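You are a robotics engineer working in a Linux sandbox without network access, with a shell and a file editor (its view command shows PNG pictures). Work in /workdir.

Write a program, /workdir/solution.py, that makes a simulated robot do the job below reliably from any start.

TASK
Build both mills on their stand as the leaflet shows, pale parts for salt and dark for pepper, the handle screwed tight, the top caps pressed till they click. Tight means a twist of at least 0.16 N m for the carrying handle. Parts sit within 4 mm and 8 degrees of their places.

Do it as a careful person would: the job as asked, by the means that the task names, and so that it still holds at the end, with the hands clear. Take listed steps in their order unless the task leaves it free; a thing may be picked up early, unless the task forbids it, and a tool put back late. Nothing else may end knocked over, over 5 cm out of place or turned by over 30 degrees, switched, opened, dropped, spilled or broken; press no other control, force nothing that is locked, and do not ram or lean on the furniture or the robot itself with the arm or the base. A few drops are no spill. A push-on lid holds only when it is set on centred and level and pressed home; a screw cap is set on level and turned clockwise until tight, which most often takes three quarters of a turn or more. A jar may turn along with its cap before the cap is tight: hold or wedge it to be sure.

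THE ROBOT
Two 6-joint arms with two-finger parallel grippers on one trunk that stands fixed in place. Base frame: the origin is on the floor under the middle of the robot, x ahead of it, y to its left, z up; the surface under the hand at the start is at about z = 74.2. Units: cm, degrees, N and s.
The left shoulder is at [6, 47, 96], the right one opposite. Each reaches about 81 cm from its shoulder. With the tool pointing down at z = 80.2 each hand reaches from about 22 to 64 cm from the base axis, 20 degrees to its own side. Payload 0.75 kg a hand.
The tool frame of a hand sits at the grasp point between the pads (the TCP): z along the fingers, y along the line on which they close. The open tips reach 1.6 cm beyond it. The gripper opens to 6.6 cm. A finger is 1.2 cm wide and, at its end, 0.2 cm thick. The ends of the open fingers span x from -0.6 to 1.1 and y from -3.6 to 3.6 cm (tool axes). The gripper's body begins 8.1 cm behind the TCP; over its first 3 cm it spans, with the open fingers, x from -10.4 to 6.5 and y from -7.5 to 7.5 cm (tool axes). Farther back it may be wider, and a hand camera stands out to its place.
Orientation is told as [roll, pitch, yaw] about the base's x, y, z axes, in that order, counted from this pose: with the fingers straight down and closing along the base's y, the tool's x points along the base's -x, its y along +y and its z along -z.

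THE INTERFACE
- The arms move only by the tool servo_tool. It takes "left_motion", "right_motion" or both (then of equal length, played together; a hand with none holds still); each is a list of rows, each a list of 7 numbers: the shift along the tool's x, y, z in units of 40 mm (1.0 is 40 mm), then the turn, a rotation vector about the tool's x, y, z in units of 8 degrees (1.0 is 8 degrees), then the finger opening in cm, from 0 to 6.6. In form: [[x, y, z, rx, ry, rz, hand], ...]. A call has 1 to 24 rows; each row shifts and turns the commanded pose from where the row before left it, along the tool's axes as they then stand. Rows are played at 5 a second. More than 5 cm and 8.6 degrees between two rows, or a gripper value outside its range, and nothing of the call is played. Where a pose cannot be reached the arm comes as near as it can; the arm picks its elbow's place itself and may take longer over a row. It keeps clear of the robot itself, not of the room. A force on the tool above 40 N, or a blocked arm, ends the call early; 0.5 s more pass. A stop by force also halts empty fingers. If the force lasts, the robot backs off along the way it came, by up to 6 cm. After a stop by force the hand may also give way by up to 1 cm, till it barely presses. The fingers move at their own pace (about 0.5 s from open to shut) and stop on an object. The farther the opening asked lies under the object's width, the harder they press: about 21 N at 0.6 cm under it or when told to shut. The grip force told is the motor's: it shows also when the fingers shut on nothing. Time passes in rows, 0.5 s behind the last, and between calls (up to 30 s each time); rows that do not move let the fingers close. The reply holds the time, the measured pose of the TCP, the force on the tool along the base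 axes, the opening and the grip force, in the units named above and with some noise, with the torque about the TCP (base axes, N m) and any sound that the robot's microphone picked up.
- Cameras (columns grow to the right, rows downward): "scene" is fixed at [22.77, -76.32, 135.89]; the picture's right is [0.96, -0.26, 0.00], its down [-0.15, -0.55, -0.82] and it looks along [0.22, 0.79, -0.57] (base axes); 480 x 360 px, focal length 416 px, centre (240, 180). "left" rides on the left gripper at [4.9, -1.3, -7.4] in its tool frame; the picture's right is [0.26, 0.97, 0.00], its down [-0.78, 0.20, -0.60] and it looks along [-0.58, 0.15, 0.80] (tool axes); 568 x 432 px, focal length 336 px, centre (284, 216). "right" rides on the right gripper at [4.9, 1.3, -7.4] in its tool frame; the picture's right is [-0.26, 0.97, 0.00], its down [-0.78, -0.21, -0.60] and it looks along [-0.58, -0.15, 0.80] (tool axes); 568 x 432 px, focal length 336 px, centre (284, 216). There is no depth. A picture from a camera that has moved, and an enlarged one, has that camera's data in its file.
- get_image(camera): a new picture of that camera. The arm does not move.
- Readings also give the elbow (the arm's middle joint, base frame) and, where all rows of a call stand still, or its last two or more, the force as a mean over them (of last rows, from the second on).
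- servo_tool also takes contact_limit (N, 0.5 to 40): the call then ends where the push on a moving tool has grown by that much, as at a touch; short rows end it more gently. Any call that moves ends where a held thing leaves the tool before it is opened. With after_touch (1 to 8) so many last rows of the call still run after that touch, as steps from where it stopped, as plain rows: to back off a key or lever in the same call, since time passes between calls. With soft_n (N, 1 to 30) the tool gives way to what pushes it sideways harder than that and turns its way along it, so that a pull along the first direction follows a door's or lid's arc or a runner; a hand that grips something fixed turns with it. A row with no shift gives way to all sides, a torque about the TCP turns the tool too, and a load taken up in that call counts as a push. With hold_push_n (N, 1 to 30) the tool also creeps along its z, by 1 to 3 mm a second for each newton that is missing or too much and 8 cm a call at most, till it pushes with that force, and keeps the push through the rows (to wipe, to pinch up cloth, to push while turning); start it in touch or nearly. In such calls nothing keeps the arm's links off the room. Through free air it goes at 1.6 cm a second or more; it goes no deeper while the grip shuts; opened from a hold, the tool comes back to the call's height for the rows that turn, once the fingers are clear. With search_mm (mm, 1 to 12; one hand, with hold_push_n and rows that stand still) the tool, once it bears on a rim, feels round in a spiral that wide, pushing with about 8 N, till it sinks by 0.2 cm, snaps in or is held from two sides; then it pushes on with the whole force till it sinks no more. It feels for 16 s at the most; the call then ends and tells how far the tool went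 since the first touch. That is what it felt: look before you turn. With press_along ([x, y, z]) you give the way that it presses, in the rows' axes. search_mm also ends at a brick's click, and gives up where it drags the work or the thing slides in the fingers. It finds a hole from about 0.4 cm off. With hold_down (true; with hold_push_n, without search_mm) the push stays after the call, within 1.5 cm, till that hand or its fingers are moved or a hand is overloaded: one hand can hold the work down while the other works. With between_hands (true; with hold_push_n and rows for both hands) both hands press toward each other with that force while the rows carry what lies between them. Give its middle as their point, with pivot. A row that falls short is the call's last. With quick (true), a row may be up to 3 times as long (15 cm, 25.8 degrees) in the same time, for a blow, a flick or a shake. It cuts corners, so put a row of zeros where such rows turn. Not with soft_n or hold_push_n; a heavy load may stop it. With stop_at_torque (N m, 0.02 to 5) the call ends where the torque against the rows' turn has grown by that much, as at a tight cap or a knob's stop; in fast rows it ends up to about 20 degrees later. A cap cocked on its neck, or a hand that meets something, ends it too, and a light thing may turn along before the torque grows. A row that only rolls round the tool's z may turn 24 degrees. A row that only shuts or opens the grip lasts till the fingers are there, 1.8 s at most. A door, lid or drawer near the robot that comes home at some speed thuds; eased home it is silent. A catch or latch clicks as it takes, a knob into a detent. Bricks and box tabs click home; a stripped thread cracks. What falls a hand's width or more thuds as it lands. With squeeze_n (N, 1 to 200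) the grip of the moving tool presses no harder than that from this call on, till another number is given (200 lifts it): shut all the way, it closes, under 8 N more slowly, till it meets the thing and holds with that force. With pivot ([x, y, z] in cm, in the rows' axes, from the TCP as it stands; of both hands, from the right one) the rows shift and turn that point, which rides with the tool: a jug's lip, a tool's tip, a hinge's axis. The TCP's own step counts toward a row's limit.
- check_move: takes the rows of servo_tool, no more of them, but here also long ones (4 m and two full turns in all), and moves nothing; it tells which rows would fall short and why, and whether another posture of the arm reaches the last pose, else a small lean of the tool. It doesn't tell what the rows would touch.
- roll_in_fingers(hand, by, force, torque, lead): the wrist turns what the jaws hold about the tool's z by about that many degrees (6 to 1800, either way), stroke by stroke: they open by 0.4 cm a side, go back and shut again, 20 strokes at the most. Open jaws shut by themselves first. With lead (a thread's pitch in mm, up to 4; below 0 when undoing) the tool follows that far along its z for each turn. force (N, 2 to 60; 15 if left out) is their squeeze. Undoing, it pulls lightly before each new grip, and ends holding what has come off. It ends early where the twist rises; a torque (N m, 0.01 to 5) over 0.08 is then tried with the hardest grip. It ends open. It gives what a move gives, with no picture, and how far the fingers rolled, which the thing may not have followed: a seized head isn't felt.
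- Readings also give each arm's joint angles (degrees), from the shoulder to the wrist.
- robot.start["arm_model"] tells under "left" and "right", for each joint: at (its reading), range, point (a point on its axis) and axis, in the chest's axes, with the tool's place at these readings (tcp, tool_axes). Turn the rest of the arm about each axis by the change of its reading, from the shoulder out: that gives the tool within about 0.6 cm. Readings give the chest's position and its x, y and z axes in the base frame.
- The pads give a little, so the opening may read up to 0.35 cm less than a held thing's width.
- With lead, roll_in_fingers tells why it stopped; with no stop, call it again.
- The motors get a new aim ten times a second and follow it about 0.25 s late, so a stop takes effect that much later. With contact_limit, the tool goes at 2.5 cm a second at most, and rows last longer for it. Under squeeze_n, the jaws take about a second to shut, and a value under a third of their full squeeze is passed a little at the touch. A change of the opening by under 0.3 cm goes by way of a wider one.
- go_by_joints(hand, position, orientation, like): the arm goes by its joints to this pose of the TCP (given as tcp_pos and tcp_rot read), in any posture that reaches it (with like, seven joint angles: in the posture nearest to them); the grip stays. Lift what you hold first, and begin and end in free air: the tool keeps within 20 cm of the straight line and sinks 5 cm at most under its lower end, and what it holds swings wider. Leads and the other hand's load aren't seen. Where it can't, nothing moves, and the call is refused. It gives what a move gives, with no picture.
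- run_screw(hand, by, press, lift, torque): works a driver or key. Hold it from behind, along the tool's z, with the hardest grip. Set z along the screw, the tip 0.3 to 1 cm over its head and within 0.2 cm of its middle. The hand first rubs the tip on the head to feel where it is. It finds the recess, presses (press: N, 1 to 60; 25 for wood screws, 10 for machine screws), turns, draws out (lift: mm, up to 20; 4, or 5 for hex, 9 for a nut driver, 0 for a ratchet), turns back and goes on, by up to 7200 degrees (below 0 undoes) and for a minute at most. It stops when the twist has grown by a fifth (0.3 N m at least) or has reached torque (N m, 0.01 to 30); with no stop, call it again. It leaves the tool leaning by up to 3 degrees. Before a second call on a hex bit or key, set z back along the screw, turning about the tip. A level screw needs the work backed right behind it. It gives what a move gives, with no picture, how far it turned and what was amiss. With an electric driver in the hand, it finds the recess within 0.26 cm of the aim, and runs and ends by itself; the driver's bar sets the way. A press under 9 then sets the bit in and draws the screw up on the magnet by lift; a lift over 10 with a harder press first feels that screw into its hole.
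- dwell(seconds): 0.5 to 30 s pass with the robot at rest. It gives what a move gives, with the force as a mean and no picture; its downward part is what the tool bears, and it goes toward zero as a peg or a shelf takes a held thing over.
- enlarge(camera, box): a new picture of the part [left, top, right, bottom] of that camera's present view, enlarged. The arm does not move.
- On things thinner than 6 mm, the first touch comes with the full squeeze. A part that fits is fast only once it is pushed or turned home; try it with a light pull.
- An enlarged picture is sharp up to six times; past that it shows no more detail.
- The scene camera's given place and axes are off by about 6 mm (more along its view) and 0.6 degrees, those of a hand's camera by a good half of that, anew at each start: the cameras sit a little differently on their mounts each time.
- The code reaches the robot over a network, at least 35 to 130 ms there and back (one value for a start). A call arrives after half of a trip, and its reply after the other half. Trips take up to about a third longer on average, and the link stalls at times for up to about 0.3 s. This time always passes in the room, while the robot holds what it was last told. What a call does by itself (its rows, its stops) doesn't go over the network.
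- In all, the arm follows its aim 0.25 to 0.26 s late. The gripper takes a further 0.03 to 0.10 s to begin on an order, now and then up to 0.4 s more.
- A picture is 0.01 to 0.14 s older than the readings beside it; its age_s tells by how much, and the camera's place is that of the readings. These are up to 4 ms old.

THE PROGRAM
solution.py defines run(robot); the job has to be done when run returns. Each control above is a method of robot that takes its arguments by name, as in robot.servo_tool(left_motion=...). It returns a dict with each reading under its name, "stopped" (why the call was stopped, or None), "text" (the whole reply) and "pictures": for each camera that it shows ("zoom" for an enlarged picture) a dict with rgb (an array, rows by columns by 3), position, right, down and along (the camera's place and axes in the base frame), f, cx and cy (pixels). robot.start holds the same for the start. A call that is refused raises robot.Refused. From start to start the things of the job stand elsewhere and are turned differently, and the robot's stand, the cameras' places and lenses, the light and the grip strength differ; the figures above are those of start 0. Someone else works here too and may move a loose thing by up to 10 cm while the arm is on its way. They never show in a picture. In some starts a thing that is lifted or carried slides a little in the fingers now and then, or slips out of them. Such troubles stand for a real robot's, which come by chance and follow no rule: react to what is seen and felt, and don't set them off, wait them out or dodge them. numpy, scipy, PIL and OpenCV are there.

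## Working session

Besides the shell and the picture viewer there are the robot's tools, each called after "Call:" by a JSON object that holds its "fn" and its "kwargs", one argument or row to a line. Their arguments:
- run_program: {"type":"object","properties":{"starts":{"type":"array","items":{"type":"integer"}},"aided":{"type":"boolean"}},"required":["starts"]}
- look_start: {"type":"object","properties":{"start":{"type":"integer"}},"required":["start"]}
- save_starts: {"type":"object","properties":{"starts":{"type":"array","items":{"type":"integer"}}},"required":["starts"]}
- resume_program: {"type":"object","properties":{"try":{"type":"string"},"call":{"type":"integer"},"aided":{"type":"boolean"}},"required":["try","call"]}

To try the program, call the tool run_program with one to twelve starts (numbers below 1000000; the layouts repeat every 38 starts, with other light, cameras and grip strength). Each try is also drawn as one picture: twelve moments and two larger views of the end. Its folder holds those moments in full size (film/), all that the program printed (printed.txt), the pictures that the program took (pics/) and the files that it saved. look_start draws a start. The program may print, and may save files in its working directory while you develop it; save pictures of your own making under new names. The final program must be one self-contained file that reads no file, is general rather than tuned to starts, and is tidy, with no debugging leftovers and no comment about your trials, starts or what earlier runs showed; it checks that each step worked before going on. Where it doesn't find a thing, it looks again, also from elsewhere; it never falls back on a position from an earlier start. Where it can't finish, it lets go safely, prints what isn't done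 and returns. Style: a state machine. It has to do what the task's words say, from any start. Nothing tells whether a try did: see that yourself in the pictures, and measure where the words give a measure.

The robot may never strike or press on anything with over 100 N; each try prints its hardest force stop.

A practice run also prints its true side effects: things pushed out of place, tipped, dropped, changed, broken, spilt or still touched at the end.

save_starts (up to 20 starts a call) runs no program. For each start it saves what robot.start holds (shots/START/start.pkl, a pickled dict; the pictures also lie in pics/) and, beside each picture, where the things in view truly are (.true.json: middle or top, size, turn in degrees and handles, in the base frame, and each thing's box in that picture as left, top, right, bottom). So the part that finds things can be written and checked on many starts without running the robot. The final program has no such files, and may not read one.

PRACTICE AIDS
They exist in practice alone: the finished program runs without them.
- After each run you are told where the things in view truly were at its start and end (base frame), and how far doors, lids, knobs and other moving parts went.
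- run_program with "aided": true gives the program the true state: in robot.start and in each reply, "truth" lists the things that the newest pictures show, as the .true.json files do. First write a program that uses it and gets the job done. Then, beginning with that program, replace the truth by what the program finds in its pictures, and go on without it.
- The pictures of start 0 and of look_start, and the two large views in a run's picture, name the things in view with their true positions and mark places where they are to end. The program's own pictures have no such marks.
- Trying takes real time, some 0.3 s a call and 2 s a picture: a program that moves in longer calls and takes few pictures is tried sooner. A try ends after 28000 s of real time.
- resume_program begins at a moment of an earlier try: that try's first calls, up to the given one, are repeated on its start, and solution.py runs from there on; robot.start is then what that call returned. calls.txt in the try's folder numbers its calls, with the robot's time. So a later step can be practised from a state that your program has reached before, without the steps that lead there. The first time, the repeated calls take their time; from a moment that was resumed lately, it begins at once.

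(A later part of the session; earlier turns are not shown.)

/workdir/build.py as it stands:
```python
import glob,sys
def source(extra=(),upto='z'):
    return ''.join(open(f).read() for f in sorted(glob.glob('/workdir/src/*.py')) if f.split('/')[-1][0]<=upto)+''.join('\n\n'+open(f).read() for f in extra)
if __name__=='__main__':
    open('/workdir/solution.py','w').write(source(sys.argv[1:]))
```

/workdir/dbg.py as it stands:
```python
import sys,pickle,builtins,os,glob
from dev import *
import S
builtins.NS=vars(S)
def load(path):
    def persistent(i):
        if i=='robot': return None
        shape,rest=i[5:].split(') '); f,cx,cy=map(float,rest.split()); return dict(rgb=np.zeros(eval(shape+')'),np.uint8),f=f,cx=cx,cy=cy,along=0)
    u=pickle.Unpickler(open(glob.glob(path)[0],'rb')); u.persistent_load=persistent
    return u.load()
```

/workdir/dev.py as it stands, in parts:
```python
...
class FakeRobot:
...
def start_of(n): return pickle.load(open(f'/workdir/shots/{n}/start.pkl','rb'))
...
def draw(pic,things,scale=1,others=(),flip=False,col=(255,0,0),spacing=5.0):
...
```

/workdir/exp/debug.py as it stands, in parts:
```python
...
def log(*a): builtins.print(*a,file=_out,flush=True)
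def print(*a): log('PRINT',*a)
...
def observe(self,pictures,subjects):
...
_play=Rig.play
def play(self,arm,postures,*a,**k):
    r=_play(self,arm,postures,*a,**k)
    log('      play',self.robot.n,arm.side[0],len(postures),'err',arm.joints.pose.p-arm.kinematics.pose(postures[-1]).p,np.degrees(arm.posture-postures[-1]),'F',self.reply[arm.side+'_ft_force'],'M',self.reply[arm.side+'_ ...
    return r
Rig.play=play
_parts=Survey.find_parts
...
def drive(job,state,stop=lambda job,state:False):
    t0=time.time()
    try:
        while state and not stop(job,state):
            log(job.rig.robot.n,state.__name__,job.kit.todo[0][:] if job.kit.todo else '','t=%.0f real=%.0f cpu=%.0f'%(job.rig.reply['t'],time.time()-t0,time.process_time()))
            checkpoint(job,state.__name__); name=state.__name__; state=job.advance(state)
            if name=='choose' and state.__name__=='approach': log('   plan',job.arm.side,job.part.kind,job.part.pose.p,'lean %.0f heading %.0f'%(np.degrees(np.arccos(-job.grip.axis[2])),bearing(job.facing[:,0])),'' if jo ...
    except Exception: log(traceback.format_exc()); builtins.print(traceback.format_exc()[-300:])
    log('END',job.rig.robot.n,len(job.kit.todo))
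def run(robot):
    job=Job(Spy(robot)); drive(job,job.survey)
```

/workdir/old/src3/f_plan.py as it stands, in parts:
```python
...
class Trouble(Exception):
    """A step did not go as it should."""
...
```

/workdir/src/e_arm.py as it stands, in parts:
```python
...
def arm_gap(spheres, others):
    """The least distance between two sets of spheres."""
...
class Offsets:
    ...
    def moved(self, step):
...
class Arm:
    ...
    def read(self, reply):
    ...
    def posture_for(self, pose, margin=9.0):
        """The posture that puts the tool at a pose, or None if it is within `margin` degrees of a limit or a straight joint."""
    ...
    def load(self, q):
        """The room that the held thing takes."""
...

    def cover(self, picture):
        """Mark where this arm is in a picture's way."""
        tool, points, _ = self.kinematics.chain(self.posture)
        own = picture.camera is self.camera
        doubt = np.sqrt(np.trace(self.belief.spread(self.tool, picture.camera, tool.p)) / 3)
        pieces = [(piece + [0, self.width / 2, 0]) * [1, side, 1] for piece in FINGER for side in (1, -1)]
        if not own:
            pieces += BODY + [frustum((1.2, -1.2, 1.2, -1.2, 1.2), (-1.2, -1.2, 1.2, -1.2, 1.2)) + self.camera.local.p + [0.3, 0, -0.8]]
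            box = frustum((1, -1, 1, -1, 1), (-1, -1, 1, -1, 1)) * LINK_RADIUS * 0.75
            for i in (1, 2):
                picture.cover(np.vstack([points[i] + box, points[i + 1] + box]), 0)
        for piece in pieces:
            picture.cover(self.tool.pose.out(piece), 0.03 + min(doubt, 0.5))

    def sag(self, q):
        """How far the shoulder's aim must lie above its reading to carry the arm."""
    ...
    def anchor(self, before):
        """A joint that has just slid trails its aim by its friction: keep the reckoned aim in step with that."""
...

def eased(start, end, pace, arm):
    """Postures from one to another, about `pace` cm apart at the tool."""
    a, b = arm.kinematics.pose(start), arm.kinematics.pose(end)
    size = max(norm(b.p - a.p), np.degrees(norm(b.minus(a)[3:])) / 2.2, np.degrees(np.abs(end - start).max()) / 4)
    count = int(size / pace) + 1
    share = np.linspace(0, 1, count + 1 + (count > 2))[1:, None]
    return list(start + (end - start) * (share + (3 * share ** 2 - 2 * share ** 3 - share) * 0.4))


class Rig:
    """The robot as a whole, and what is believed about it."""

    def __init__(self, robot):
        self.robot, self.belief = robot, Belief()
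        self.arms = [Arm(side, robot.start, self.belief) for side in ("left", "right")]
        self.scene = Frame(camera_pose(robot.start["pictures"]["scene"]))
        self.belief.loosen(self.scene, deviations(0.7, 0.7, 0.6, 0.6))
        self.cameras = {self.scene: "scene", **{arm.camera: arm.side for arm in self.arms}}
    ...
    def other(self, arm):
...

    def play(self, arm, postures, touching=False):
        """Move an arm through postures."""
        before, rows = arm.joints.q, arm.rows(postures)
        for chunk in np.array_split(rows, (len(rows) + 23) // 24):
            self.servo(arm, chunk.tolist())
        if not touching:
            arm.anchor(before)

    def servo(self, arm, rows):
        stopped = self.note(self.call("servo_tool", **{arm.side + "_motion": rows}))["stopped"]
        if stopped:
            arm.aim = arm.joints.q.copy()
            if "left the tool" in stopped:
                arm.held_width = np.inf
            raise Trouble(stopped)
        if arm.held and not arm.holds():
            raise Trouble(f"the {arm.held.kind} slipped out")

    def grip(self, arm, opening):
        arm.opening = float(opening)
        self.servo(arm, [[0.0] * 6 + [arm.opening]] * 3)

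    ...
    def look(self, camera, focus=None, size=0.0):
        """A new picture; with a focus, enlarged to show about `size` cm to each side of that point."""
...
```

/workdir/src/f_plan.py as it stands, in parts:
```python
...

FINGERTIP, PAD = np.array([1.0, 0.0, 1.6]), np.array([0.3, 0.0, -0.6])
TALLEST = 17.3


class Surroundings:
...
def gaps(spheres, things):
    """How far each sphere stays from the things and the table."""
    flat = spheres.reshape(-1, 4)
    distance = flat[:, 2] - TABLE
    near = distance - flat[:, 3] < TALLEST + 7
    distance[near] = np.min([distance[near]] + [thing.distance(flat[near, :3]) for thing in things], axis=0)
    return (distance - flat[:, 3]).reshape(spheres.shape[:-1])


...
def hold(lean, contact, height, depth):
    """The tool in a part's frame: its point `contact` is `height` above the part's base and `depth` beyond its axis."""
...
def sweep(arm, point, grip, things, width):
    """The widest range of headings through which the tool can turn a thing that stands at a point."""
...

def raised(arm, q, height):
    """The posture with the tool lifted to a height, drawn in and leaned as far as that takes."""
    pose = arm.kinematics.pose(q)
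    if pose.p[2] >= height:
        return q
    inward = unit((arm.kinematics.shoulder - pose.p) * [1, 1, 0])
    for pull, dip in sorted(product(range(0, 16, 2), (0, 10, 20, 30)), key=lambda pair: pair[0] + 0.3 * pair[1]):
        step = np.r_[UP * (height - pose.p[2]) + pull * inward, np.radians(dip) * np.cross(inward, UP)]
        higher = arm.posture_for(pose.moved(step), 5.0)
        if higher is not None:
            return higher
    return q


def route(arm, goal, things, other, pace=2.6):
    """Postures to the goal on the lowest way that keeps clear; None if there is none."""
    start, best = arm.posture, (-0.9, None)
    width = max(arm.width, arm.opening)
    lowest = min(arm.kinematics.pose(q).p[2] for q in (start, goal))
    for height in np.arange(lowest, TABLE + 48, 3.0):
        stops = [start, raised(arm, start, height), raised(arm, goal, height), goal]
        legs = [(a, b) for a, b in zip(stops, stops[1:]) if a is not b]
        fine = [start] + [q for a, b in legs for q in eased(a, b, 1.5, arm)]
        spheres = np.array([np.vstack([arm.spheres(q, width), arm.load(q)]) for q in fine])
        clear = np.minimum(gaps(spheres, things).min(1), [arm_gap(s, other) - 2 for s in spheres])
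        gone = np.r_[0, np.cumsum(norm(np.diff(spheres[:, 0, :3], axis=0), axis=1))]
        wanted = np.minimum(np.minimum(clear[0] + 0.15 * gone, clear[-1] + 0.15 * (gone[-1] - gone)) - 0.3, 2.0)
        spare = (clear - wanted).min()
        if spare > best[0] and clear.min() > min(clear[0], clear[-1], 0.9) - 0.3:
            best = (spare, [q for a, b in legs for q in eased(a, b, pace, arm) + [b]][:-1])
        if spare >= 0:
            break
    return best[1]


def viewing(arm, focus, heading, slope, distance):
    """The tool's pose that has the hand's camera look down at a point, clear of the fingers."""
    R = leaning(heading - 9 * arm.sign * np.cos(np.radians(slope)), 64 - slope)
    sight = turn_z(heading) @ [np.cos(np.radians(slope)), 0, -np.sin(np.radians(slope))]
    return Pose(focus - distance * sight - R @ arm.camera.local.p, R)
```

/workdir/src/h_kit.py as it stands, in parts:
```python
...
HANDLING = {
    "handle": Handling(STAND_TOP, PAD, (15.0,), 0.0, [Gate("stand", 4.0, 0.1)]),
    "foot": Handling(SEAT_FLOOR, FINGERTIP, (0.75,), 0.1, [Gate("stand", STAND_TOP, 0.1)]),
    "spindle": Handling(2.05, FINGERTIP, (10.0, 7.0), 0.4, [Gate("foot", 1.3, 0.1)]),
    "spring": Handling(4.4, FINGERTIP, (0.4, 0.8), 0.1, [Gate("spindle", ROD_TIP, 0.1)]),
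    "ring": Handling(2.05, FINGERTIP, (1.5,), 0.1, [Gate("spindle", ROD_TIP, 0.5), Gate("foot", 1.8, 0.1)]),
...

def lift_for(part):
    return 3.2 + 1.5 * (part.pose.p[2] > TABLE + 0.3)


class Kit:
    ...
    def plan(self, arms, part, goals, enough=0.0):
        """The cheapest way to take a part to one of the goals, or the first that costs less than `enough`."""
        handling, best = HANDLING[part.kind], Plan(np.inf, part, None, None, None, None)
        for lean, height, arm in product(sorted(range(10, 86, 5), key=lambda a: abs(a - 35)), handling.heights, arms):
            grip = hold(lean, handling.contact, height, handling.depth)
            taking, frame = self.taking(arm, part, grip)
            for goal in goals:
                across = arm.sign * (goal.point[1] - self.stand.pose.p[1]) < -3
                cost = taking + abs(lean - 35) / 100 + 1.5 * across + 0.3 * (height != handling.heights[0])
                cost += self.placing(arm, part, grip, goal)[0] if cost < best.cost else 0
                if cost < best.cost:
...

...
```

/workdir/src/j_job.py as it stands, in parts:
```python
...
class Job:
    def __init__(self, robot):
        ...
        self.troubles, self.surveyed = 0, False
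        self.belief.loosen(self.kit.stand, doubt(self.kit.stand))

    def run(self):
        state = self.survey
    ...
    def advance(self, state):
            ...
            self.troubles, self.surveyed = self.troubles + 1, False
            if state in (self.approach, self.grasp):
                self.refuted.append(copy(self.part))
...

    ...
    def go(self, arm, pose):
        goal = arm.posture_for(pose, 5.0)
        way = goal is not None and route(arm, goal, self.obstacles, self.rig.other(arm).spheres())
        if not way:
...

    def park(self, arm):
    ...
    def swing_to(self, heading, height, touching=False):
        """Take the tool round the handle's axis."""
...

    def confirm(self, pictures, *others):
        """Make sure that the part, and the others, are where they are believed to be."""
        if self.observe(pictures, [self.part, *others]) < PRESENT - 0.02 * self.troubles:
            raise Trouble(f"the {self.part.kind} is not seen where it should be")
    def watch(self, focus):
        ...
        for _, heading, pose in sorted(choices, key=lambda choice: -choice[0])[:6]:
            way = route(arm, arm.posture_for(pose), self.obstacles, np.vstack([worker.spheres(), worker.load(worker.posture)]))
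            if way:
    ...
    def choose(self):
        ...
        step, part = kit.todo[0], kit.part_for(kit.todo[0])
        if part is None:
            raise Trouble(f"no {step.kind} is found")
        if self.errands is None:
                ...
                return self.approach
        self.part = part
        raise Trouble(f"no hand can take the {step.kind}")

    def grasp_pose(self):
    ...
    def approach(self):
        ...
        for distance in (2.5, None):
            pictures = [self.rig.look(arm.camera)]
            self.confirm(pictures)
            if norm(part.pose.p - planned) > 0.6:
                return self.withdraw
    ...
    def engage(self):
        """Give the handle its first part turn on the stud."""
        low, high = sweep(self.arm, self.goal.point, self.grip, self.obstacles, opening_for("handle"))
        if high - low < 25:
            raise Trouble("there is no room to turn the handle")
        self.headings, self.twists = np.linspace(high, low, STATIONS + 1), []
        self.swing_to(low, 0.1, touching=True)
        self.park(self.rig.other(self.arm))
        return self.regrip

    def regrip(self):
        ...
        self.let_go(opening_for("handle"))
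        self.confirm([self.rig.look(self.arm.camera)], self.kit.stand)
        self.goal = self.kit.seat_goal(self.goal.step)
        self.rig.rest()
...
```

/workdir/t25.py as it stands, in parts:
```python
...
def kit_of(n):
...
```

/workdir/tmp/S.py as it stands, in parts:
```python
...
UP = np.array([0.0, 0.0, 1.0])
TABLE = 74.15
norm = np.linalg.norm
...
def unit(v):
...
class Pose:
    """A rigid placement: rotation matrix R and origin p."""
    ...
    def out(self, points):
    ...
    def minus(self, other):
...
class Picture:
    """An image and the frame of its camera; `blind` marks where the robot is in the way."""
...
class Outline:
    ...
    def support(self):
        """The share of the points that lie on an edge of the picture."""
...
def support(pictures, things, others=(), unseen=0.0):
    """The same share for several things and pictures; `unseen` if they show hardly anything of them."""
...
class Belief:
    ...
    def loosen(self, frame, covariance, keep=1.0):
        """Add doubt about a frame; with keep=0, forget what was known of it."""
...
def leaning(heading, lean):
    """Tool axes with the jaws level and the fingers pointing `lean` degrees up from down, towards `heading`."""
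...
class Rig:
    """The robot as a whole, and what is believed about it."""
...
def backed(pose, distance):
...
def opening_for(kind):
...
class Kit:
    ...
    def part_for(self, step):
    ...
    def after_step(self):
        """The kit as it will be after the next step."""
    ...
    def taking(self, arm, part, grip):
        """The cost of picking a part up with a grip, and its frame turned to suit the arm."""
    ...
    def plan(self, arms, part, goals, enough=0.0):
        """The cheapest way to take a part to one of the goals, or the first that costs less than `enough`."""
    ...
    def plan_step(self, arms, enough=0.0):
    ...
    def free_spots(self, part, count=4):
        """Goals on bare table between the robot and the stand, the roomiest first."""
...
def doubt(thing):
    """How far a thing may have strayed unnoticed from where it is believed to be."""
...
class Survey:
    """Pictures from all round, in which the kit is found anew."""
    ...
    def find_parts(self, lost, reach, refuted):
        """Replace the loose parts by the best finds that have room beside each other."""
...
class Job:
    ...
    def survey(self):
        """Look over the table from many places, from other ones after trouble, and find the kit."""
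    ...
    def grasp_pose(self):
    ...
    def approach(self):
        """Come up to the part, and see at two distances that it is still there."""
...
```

```bash
cd /workdir && python3 - <<'E'
import re
def sub(f,a,b,n=1):
    s=open(f).read(); assert s.count(a)>=1,(f,a); assert n!=1 or s.count(a)==1,(f,a,s.count(a)); open(f,'w').write(s.replace(a,b))
# deck
sub('src/f_plan.py','TALLEST = 17.3\n','TALLEST = 17.3\nDECK_FRONT, DECK_TOP = 19.0, 84.0\n')
sub('src/f_plan.py','''    """How far each sphere stays from the things and the table."""
    flat = spheres.reshape(-1, 4)
    distance = flat[:, 2] - TABLE
''','''    """How far each sphere stays from the things, the table and the robot's own deck."""
    flat = spheres.reshape(-1, 4)
    distance = np.minimum(flat[:, 2] - TABLE, norm(np.maximum(flat[:, ::2] - [DECK_FRONT, DECK_TOP], 0), axis=1))
''')
# route
s=open('src/f_plan.py').read()
a=s.index('def raised('); b=s.index('def viewing(')
s=s[:a]+'''def raised(arm, q, height):
    """The posture with the tool lifted to a height, drawn in and leaned as far as that takes; None if there is none."""
    pose = arm.kinematics.pose(q)
    inward = unit((arm.kinematics.shoulder - pose.p) * [1, 1, 0])
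    for pull, dip in sorted(product(range(0, 16, 2), (0, 10, 20, 30)), key=lambda pair: pair[0] + 0.3 * pair[1]):
        step = np.r_[UP * (height - pose.p[2]) + pull * inward, np.radians(dip) * np.cross(inward, UP)]
        higher = arm.posture_for(pose.moved(step), 5.0) if step[2] > 0.5 else None
        if higher is not None:
            return higher
    return None


def route(arm, goal, things, other, pace=2.6):
    """Postures to the goal on the lowest way up, across and down that keeps clear; None if there is none."""
    up, down, best = [arm.posture], [goal], (-0.9, None)
    width = max(arm.width, arm.opening)
    for height in np.arange(min(arm.kinematics.pose(q).p[2] for q in up + down), TABLE + 48, 3.0):
        for ladder in (up, down):
            ladder += [q for q in [raised(arm, ladder[0], height)] if q is not None]
        legs = [leg for leg in (up, [up[-1], down[-1]], down[::-1]) if len(leg) > 1]
        fine = up[:1] + [q for leg in legs for q in eased(arm, leg, 1.5)]
        spheres = np.array([np.vstack([arm.spheres(q, width), arm.load(q)]) for q in fine])
        clear = np.minimum(gaps(spheres, things).min(1), [arm_gap(s, other) - 2 for s in spheres])
        gone = np.r_[0, np.cumsum(norm(np.diff(spheres[:, 0, :3], axis=0), axis=1))]
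        wanted = np.minimum(np.minimum(clear[0] + 0.15 * gone, clear[-1] + 0.15 * (gone[-1] - gone)) - 0.3, 2.0)
        spare = (clear - wanted).min()
        if spare > best[0] and clear.min() > min(clear[0], clear[-1], 0.9) - 0.3:
            best = (spare, [q for leg in legs for q in eased(arm, leg, pace) + leg[-1:]][:-1])
        if spare >= 0:
            break
    return best[1]


'''+s[b:]
open('src/f_plan.py','w').write(s)
s=open('src/e_arm.py').read()
a=s.index('def eased('); b=s.index('class Rig:')
s=s[:a]+'''def eased(arm, stops, pace):
    """Postures through the stops, about `pace` cm apart at the tool and closer at both ends."""
    poses = [arm.kinematics.pose(q) for q in stops]
    moves = np.array([b.minus(a) for a, b in zip(poses, poses[1:])])
    sizes = np.max([norm(moves[:, :3], axis=1), np.degrees(norm(moves[:, 3:], axis=1)) / 2.2,
                    np.degrees(np.abs(np.diff(stops, axis=0)).max(1)) / 4], axis=0) + 1e-6
    count = int(sizes.sum() / pace) + 1
    share = np.linspace(0, 1, count + 1 + (count > 2))[1:]
    along = sizes.sum() * (share + (3 * share ** 2 - 2 * share ** 3 - share) * 0.4)
    return list(np.transpose([np.interp(along, np.r_[0, sizes.cumsum()], angles) for angles in np.transpose(stops)]))


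'''+s[b:]
a=s.index('    def play('); b=s.index('    def grip(')
s=s[:a]+'''    def play(self, arm, postures, touching=False):
        """Move an arm through postures, and make sure that it follows."""
        for leg in np.array_split(postures, (len(postures) + 21) // 22):
            before, rows = arm.joints.q, arm.rows(leg)
            for k in range(0, len(rows), 24):
                self.servo(arm, rows[k:k + 24])
            miss = arm.joints.pose.minus(arm.kinematics.pose(leg[-1]))
            if norm(miss[:3]) > 2.2 or np.degrees(norm(miss[3:])) > 5:
                arm.aim = arm.joints.q + arm.sag(arm.joints.q)
                raise Trouble(f"the {arm.side} arm falls short of its aim")
            if not touching:
                arm.anchor(before)

'''+s[s.index('    def servo('):]
open('src/e_arm.py','w').write(s)
sub('src/e_arm.py','''    def cover(self, picture):''','''    def room(self):
        """The room that the arm and its load take now."""
        return np.vstack([self.spheres(), self.load(self.posture)])

    def cover(self, picture):''')
J='src/j_job.py'
sub(J,'route(arm, goal, self.obstacles, self.rig.other(arm).spheres())','route(arm, goal, self.obstacles, self.rig.other(arm).room())')
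sub(J,'self.obstacles, np.vstack([worker.spheres(), worker.load(worker.posture)]))','self.obstacles, worker.room())')
sub(J,'''        low, high = sweep(self.arm, self.goal.point, self.grip, self.obstacles, opening_for("handle"))
''','''        self.park(self.rig.other(self.arm))
        low, high = sweep(self.arm, self.goal.point, self.grip, self.obstacles, opening_for("handle"))
''')
sub(J,'''        self.swing_to(low, 0.1, touching=True)
        self.park(self.rig.other(self.arm))
''','''        self.swing_to(low, 0.1, touching=True)
''')
sub(J,'''        self.confirm([self.rig.look(self.arm.camera)], self.kit.stand)
''','''        self.belief.loosen(self.kit.stand, doubt(self.kit.stand))
        self.confirm([self.rig.look(self.arm.camera)])
''')
sub(J,'''    def confirm(self, pictures, *others):
        """Make sure that the part, and the others, are where they are believed to be."""
        if self.observe(pictures, [self.part, *others]) <''','''    def confirm(self, pictures):
        """Make sure that the part is where it is believed to be."""
        if self.observe(pictures, [self.part]) <''')
sub(J,'''            pictures = [self.rig.look(arm.camera)]
            self.confirm(pictures)
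''','''            self.confirm([self.rig.look(arm.camera)])
''')
E
grep -n "eased" src/*.py exp/debug.py; sed -n '/^56 /,/^97 lower/p' runs/023_start7/out.txt | head -5; awk '/^49 align/,/^97 lower/' runs/023_start7/out.txt | cut -c1-200
```

```text
src/e_arm.py:190:def eased(arm, stops, pace):
src/f_plan.py:133:        fine = up[:1] + [q for leg in legs for q in eased(arm, leg, 1.5)]
src/f_plan.py:140:            best = (spare, [q for leg in legs for q in eased(arm, leg, pace) + leg[-1:]][:-1])
49 align ('handle', None) t=101 real=168 cpu=45
      play 50 r 3 err [-0.01  0.04  0.62] [ 0.11 -0.59  0.06 -0.68 -0.13  0.58] F [0.4, 0.1, 4.1] M [-0.15, 0.24, 0.0] w 2.63 24.2
      play 52 l 26 err [-0.14 -0.06  0.24] [-0.16  0.11 -0.69 -0.15  0.67  0.77] F [-0.1, -3.3, 4.7] M [0.17, 0.07, 0.16] w 6.6 0.0
   see 55 x2 0.67 rls handle:0.70(66)/0.82(175)/0.73(168) stand:0.00(0)/0.74(174)/0.60(365) moved [ 0.21 -0.04 -0.01] tilt 0.8 true [50.4, -6.5, 88.3] tilt 1 err [-0.31 -0.11  0.04]
      play 57 r 2 err [0.07 0.1  0.17] [ 0.08  0.01 -0.22 -0.57 -0.08  0.32] F [1.1, 1.3, 3.6] M [-0.19, 0.12, -0.01] w 2.63 24.1
      play 58 r 2 err [-0.1   0.06 -0.11] [ 0.06  0.06  0.03  0.4   0.08 -0.29] F [-0.5, 0.4, 2.6] M [-0.03, -0.04, 0.01] w 2.63 24.8
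      play 59 r 2 err [-0.17  0.08 -0.09] [ 0.1   0.02 -0.01  0.59  0.3  -0.18] F [-7.5, -5.8, -2.4] M [-0.01, -0.07, 0.01] w 2.63 24.2
      play 60 r 2 err [-0.01  0.06  0.08] [ 0.05 -0.01 -0.16 -0.07  0.18  0.15] F [-8.3, -6.8, -1.7] M [-0.05, 0.15, -0.02] w 2.63 24.0
   settle 56 +4 [ 0.22 -0.03  1.33] -> [-0.02  0.06  0.08] [ 0.04 -0.01 -0.18] True
60 thread ('handle', None) t=115 real=188 cpu=46
      play 61 r 5 err [0.24 0.22 1.1 ] [-0.01 -0.67 -0.44  0.19 -0.28 -0.08] F [1.3, 2.9, 8.4] M [-0.32, 0.24, 0.04] w 2.63 24.4
61 align ('handle', None) t=117 real=190 cpu=46
      play 62 r 5 err [ 0.14 -0.26 -0.76] [-0.26  0.59  0.32 -0.04 -0.36 -0.01] F [1.2, 0.1, -7.4] M [0.2, -0.12, -0.05] w 2.63 24.0
   see 65 x1 0.65 rls handle:0.73(67)/0.78(190)/0.66(171) stand:0.00(0)/0.73(140)/0.57(355) moved [-0.25 -0.21  0.01] tilt 1.7 true [50.2, -6.9, 87.2] tilt 2 err [-0.26 -0.08  0.09]
      play 67 r 2 err [-0.    0.1   0.47] [ 0.18 -0.35 -0.18 -0.99  0.12  0.99] F [1.9, 0.3, 4.2] M [-0.15, 0.22, -0.02] w 2.63 24.1
      play 68 r 2 err [-0.03  0.14  0.01] [ 0.06  0.08 -0.07  0.58 -0.18 -0.15] F [1.1, 2.0, 4.2] M [-0.25, 0.12, 0.07] w 2.63 23.5
      play 69 r 2 err [ 0.07  0.02 -0.01] [-0.05  0.12 -0.15  0.19 -0.   -0.21] F [6.7, 6.7, -3.5] M [0.06, -0.01, -0.05] w 2.63 23.8
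   settle 66 +3 [-0.2  -0.47  0.56] -> [ 0.07  0.04 -0.02] [-0.21  0.26  0.03] True
   see 72 x1 0.65 rls handle:0.72(67)/0.78(194)/0.67(176) stand:0.00(0)/0.69(135)/0.62(348) moved [ 0.06  0.03 -0.02] tilt 0.1 true [50.4, -6.4, 86.9] tilt 0 err [-0.28 -0.15  0.  ]
      play 74 r 2 err [ 0.04 -0.06 -0.1 ] [-0.01  0.09 -0.   -0.52  0.02  0.45] F [9.6, 7.3, -3.9] M [0.16, -0.13, -0.05] w 2.63 24.0
      play 75 r 2 err [-0.1  -0.04 -0.22] [ 0.08  0.06  0.23 -0.43 -0.04  0.38] F [10.7, 8.9, -1.7] M [-0.18, 0.23, 0.0] w 2.63 24.1
      play 76 r 2 err [-0.11  0.12 -0.11] [ 0.06  0.09  0.07  0.98 -0.15 -0.68] F [3.3, 4.9, -3.8] M [-0.24, 0.16, 0.01] w 2.63 24.0
      play 77 r 2 err [-0.07 -0.02 -0.07] [ 0.02  0.05 -0.19  0.04  0.63 -0.2 ] F [-0.7, 0.6, -7.8] M [0.2, -0.15, -0.06] w 2.63 24.1
      play 78 r 2 err [0.08 0.02 0.11] [ 0.02 -0.   -0.12 -0.52 -0.08  0.58] F [7.2, 5.4, -4.1] M [-0.14, 0.23, -0.01] w 2.63 23.9
   settle 73 +5 [0.17 0.02 0.  ] -> [0.13 0.05 0.11] [-0.02 -0.05 -0.06] False
78 thread ('handle', None) t=131 real=211 cpu=48
      play 79 r 5 err [0.26 0.23 1.09] [-0.   -0.6  -0.62 -0.01 -0.03  0.1 ] F [0.5, 1.8, 7.7] M [-0.28, 0.3, 0.02] w 2.63 24.3
79 align ('handle', None) t=133 real=213 cpu=48
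      play 80 r 5 err [ 0.   -0.14 -0.54] [-0.07  0.32  0.45 -0.19 -0.5  -0.23] F [2.9, 0.3, -8.1] M [0.19, -0.15, -0.01] w 2.63 24.3
      play 81 l 22 err [-0.18 -0.17  0.27] [-0.34 -0.25  0.08  0.58 -0.09 -0.85] F [0.9, -1.2, 4.1] M [0.21, 0.12, 0.17] w 6.6 0.1
   see 84 x1 0.67 rls handle:0.74(65)/0.77(201)/0.70(169) stand:0.00(0)/0.74(184)/0.60(358) moved [-0.25 -0.12  0.05] tilt 0.9 true [50.2, -6.6, 87.8] tilt 1 err [-0.28 -0.15  0.07]
      play 86 r 2 err [ 0.04 -0.04  0.47] [ 0.09 -0.49  0.11 -1.36 -0.17  1.77] F [2.2, 0.1, 4.0] M [-0.16, 0.24, 0.01] w 2.62 23.8
      play 87 r 2 err [-0.02  0.16 -0.01] [-0.01  0.17 -0.27  1.35  0.1  -1.3 ] F [1.2, 1.4, 3.4] M [-0.21, 0.17, 0.03] w 2.62 24.0
      play 88 r 2 err [-0.09 -0.08 -0.16] [ 0.12  0.04 -0.07 -1.22  0.64  0.91] F [1.5, 2.0, -2.2] M [0.02, -0.03, 0.03] w 2.62 24.4
      play 89 r 2 err [0.01 0.1  0.05] [ 0.02  0.04 -0.03  0.41 -0.28  0.14] F [6.1, 5.7, -1.5] M [-0.15, 0.18, 0.03] w 2.62 23.7
      play 90 r 2 err [ 0.05 -0.1  -0.05] [-0.1   0.    0.05 -0.1   0.05  0.17] F [5.4, 5.2, -2.8] M [0.19, -0.13, 0.0] w 2.62 24.1
   settle 85 +5 [-0.11 -0.21  1.03] -> [ 0.02 -0.11 -0.05] [-0.15  0.19 -0.39] False
   see 93 x1 0.67 rls handle:0.72(65)/0.77(210)/0.68(176) stand:0.00(0)/0.73(137)/0.62(347) moved [ 0.05 -0.04 -0.03] tilt 0.3 true [50.4, -6.6, 86.8] tilt 1 err [-0.35 -0.12  0.06]
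      play 95 r 2 err [-0.07  0.07 -0.06] [ 0.08  0.04  0.07  0.15 -0.11 -0.16] F [9.4, 9.4, -3.0] M [-0.18, 0.13, 0.04] w 2.62 24.7
      play 96 r 2 err [-0.04  0.01 -0.06] [-0.06  0.03  0.06  0.96 -0.01 -1.12] F [6.2, 6.4, -4.2] M [0.01, -0.07, 0.01] w 2.62 24.0
   settle 94 +2 [ 0.09 -0.18 -0.07] -> [-0.06  0.01 -0.07] [-0.07  0.12  0.11] True
96 thread ('handle', None) t=151 real=238 cpu=50
      play 97 r 4 err [0.13 0.01 0.34] [ 0.02 -0.2  -0.19 -1.2   0.02  1.58] F [1.6, 1.5, 3.8] M [-0.07, 0.13, 0.03] w 2.62 24.5
97 lower ('handle', None) t=152 real=239 cpu=50
```

```bash
cd /workdir && python3 - <<'E'
def sub(f,a,b,n=1):
    s=open(f).read(); assert s.count(a)==1,(f,a,s.count(a)); open(f,'w').write(s.replace(a,b))
sub('src/f_plan.py','FINGERTIP, PAD = np.array([1.0, 0.0, 1.6]), np.array([0.3, 0.0, -0.6])','FINGERTIP, FINGERNAIL, PAD = np.array([[1.0, 0.0, 1.6], [-0.15, 0.0, 1.6], [0.3, 0.0, -0.6]])')
K='src/h_kit.py'
sub(K,'''def lift_for(part):''','''def grip_for(part, lean, height):
    """How the fingers take a part; if it lies, they reach as far round it as the table lets them."""
    if part.tilt > 45:
        return hold(lean, FINGERNAIL, height, min(part.pose.out(UP * height)[2] - TABLE - 0.3, 1.2))
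    return hold(lean, HANDLING[part.kind].contact, height, HANDLING[part.kind].depth)


def lift_for(part):''')
sub(K,'grip = hold(lean, handling.contact, height, handling.depth)','grip = grip_for(part, lean, height)')
J='src/j_job.py'
sub(J,'if state in (self.approach, self.grasp):','if self.part and state in (self.choose, self.approach, self.grasp):')
sub(J,'''        if part is None:
            raise Trouble(f"no {step.kind} is found")''','''        self.part = part
        if part is None:
            raise Trouble(f"no {step.kind} is found")''')
sub(J,'''        self.part = part
        raise Trouble(f"no hand can''','''        raise Trouble(f"no hand can''')
E
(python3 t25.py "range(0,38,2)" e > tmp/p0.txt 2>&1 &  sleep 2; python3 t25.py "range(1,38,2)" e > tmp/p1.txt 2>&1; wait); sort -n tmp/p0.txt tmp/p1.txt
```

```text
0 | 3 1s
1 springp(30,-33)=8 | spring(30,-33)@springp 2 10s
2 ringp(31,22)=inf | ring(31,22)@footp 2 7s
3 springs(65,-11)=7 | barrel(60,-23)@springs 2 3s
4 | 2 1s
5 ringp(30,-23)=7 | ring(30,-23)@ringp 2 5s
6 ringp(28,-20)=4 | 2 1s
7 rings(64,16)=6 capp(54,11)=inf | ring(64,16)@rings cap(54,11)@springs 2 9s
8 | 1 1s
9 spindlep(63,4)=5 | spindle(63,4)@handle  2 3s
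10 | 1 1s
11 | 2 1s
12 ringp(32,-26)=4 capp(57,-13)=4 | 2 1s
13 | 2 1s
14 | 2 1s
15 capp(34,22)=inf | cap(34,22)@springp 2 9s
16 caps(57,17)=4 | 2 1s
17 springs(31,23)=7 | spring(31,23)@springs 3 8s
18 springs(67,16)=inf | barrel(61,12)@springs 2 3s
19 capp(56,-13)=inf | cap(56,-13)@handle  2 8s
20 handle (63,-1)=4 springp(32,22)=4 | 3 1s
21 | 2 1s
22 handle (63,1)=5 | 2 1s
23 spindlep(63,8)=5 | 2 1s
24 ringp(32,-24)=5 | ring(32,-24)@ringp 2 5s
25 ringp(33,-25)=4 | 2 1s
26 springs(34,-23)=6 | spring(34,-23)@springs 3 10s
27 springs(32,24)=5 | 2 1s
28 springp(57,-9)=inf | spring(57,-9)@spindlep 2 6s
29 capp(36,24)=inf | cap(36,24)@springp 2 8s
30 springp(63,-28)=inf | barrel(59,-23)@springp 2 10s
31 | 2 1s
32 springp(65,-35)=4 | 2 1s
33 rings(28,24)=6 ringp(29,-18)=4 capp(70,-5)=inf | ring(28,24)@springp 3 8s
34 springs(64,5)=inf | barrel(64,11)@springs 2 2s
35 springs(29,21)=4 | 2 1s
36 capp(35,24)=inf | cap(35,24)@footp 2 8s
37 capp(57,6)=inf | cap(57,6)@handle  2 4s
```

```bash
cd /workdir && cat > t32.py <<'E'
from t25 import *
n=33
rig=Rig(FakeRobot(start_of(n))); k=kit_of(n)
for t in k.things: print(t.kind,t.pose.p)
ks=[k]
while ks[-1].todo: ks.append(ks[-1].after_step())
for kk in ks[-3:-1]:
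  part=kk.part_for(kk.todo[0]); print(kk.todo[0],part.pose.p)
  for kk.surroundings.rim in (4.5,8,12):
    p=kk.plan_step(rig.arms); print(kk.surroundings.rim,p.cost)
k.surroundings.rim=4.5
for kk in ks[:-1]:
    print(kk.todo[0],kk.plan(rig.arms,part,kk.free_spots(part,2),1.0).cost, [min(kk.taking(a,part,grip_for(part,l,0.4))[0] for l in range(10,86,5)) for a in rig.arms])
E
python3 t32.py
```

```text
stand [46.68  1.59 74.15]
rack [57.3   1.4  74.15]
foot [30.59  3.94 74.13]
spindle [56.53  7.36 74.69]
spring [45.17 25.92 73.99]
ring [28.3  24.27 74.  ]
barrel [28.86 11.97 74.15]
collar [36.03 17.6  74.16]
head [51.32 24.1  74.01]
foot [32.2  -8.29 74.14]
spindle [57.29  1.41 74.69]
spring [34.4  -1.95 74.13]
ring [ 29.5  -18.23  74.16]
barrel [ 56.71 -19.62  74.15]
collar [ 37.17 -16.19  74.14]
head [ 48.01 -19.92  74.16]
handle [58.1  -4.62 74.76]
cap [36.62  3.94 74.15]
cap [70.4  -5.24 74.15]
Step(kind='cap', mill='salt') [36.62  3.94 74.15]
4.5 0.43647793957150505
8 0.43647793957150505
12 0.43647793957150505
Step(kind='cap', mill='pepper') [70.4  -5.24 74.15]
4.5 inf
8 inf
12 inf
Step(kind='handle', mill=None) inf [inf, inf]
Step(kind='foot', mill='salt') inf [inf, inf]
Step(kind='foot', mill='pepper') inf [inf, inf]
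Step(kind='spindle', mill='salt') inf [inf, inf]
Step(kind='spindle', mill='pepper') inf [inf, inf]
Step(kind='spring', mill='salt') inf [inf, inf]
Step(kind='spring', mill='pepper') inf [inf, inf]
Step(kind='ring', mill='salt') inf [inf, inf]
Step(kind='ring', mill='pepper') inf [inf, inf]
Step(kind='barrel', mill='salt') inf [inf, inf]
Step(kind='barrel', mill='pepper') inf [inf, inf]
Step(kind='collar', mill='salt') inf [inf, inf]
Step(kind='collar', mill='pepper') inf [inf, inf]
Step(kind='head', mill='salt') inf [inf, inf]
Step(kind='head', mill='pepper') inf [inf, inf]
Step(kind='cap', mill='salt') inf [inf, inf]
Step(kind='cap', mill='pepper') inf [inf, inf]
```

```bash
cd /workdir && cat > t33.py <<'E'
from t25 import *
n=33
st=start_of(n); rig=Rig(FakeRobot(st)); k=kit_of(n)
pic=Picture(st['pictures']['scene'],rig.scene)
im=draw(pic,[t for t in k.things if t.kind=='cap'],3)
Image.fromarray(im[150:850,300:1300]).save('tmp/v.png')
E
python3 t33.py
```

```text
(no output)
```

View /workdir/tmp/v.png

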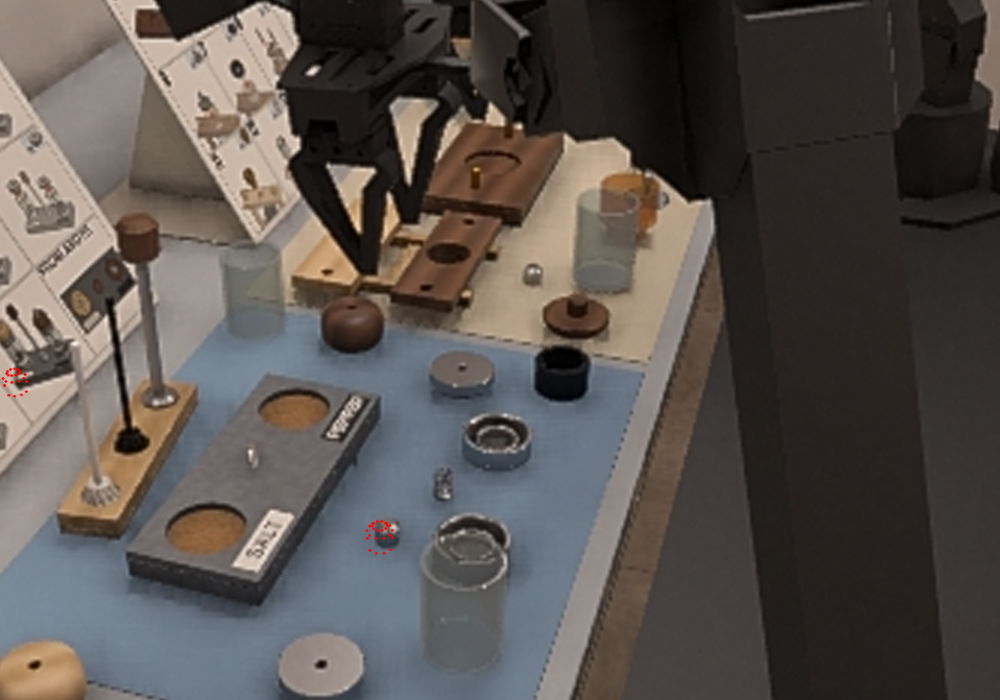

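```bash
cd /workdir && cat t28.py; cat > t34.py <<'E'
from dbg import *
import resource,time
def survey_of(path):
    rig,kit,args,enc=load(path); pics=[]
    for rgb,f,c,cam,readings,blind in enc:
        p=Picture(dict(rgb=cv2.imdecode(rgb,1),f=f,cx=c[0]+.5,cy=c[1]+.5),cam,readings); p.blind=cv2.imdecode(blind,0); pics.append(p)
    return Survey(rig,kit,pics),args
if __name__=='__main__':
    print(resource.getrusage(0).ru_maxrss/1e3)
    s,args=survey_of(sys.argv[1]); t=time.time()
    s.find_parts(*args); print(time.time()-t,resource.getrusage(0).ru_maxrss/1e3)
    things=s.kit.things
    print(*['%s(%.1f,%.1f,%.1f%s) %.2f/%.1f'%(t.kind,*t.pose.p[:2],t.pose.p[2]-TABLE,' tilt %.0f'%t.tilt if t.tilt>4 else '',support(s.pictures,[t],things),t.shade) for t in things])
E
python3 t34.py 'runs/023_start7/ck/0040_surveypics.pkl'
```

```text
from t20 import *
for d in sys.argv[1:]:
    job,pics,TR=replay(d); t0=time.time()
    s=Survey(job.rig,job.kit,pics); s.find_fingers(); s.find_stand(); t1=time.time(); s.find_parts(None,12,[])
    print(d,'%.0f %.0f s'%(t1-t0,time.time()-t1),[(t.kind,near(TR,t),round(t.pose.p[2]-TABLE,1),round(support(pics,[t],job.kit.things),2)) for t in job.kit.things],bearing(job.kit.racks[0].pose.R[:,0]),job.kit.racks[0].pose.p,[(t['centre'],t['yaw']) for t in TR if 'spindle' in t['name']])
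92.012
41.45885872840881 299.34
stand(49.1,-6.6,0.0) 0.75/0.0 rack(62.0,-6.2,0.0) 0.77/0.0 head(53.0,-24.6,0.1) 0.82/4.3 collar(40.3,16.2,-0.0) 0.73/5.0 handle(48.4,11.0,0.0) 0.76/4.4 ring(33.3,-22.5,0.0) 0.68/3.9 collar(40.5,-25.2,-0.0) 0.67/4.8 cap(57.8,-18.2,0.1) 0.76/4.8 spring(37.9,-14.2,-0.0) 0.60/4.9 spring(38.1,-7.1,-0.0) 0.67/4.9 head(52.2,19.7,-0.1) 0.74/4.9 foot(31.6,-15.6,-0.0) 0.61/4.9 ring(63.4,16.1,0.1) 0.61/5.1 cap(53.4,11.4,0.1) 0.76/4.8 barrel(64.3,-20.3,-0.0) 0.71/5.0 spindle(60.2,-0.3,0.5) 0.65/5.2 barrel(59.6,8.9,0.0) 0.65/5.0 spindle(62.0,-6.1,0.5) 0.71/4.0 foot(33.2,0.2,-0.1) 0.57/4.7
```

```bash
cd /workdir && python3 - <<'E'
def sub(f,a,b,n=1):
    s=open(f).read(); assert s.count(a)==1,(f,a,s.count(a)); open(f,'w').write(s.replace(a,b))
D='exp/debug.py'
sub(D,'''    r=_play(self,arm,postures,*a,**k)
    log(''','''    try: return _play(self,arm,postures,*a,**k)
    except Trouble: log('   TEXT',self.reply['text'].replace('\\n',' | ')[:1500]); raise
    finally: log(''')
sub(D,'''self.reply[arm.side+'_grasp_force'])
    return r
''','''self.reply[arm.side+'_grasp_force'])
''')
sub(D,'''def run(robot):
''','''def run(robot):
    log('START',time.strftime('%H:%M:%S'))
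''')
sub(D,"log('END',job.rig.robot.n,len(job.kit.todo))","log('END',job.rig.robot.n,len(job.kit.todo),time.strftime('%H:%M:%S'))")
E
cat > t35.py <<'E'
from dbg import *
# route test on the stuck state of start 0
import time
for path in sorted(glob.glob('runs/023_start0/ck/*approach.pkl'))+sorted(glob.glob('runs/023_start0/ck/033*survey.pkl')):
    job,name,n,_=load(path); arm=job.arm; t=time.time()
    pose=backed(job.grasp_pose(),6.5) if name=='approach' else Pose([24, 33 * arm.sign, TABLE + 30], leaning(-38 * arm.sign, 15))
    q=arm.posture_for(pose,5.0)
    w=route(arm,q,job.obstacles,job.rig.other(arm).room())
    print(n,name,w and len(w),w and max(arm.kinematics.pose(x).p[2] for x in w).round(1),'%.2f'%(time.time()-t))
E
python3 t35.py; grep -n "Trouble" runs/023_start0/out.txt | head -3; python3 build.py exp/debug.py
```

```text
40 approach 16 104.7 0.01
268 approach 15 103.4 0.02
289 approach 6 82.3 0.01
313 approach 8 91.0 0.01
335 approach 35 118.3 0.20
376 approach 19 105.2 0.02
403 approach 10 84.7 0.01
438 approach 16 96.2 0.02
474 approach 16 96.4 0.02
528 approach 15 103.0 0.01
581 approach 26 103.8 0.02
625 approach 27 104.0 0.03
631 approach 5 88.2 0.01
683 approach 28 103.9 0.02
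687 approach 5 84.1 0.01
337 survey 16 104.2 0.01
342:PRINT Trouble in 'approach': the right arm has no free way
484:PRINT Trouble in 'grasp': the fingers shut to 0.0 cm on the ring
522:PRINT Trouble in 'grasp': the fingers shut to 0.0 cm on the ring
```

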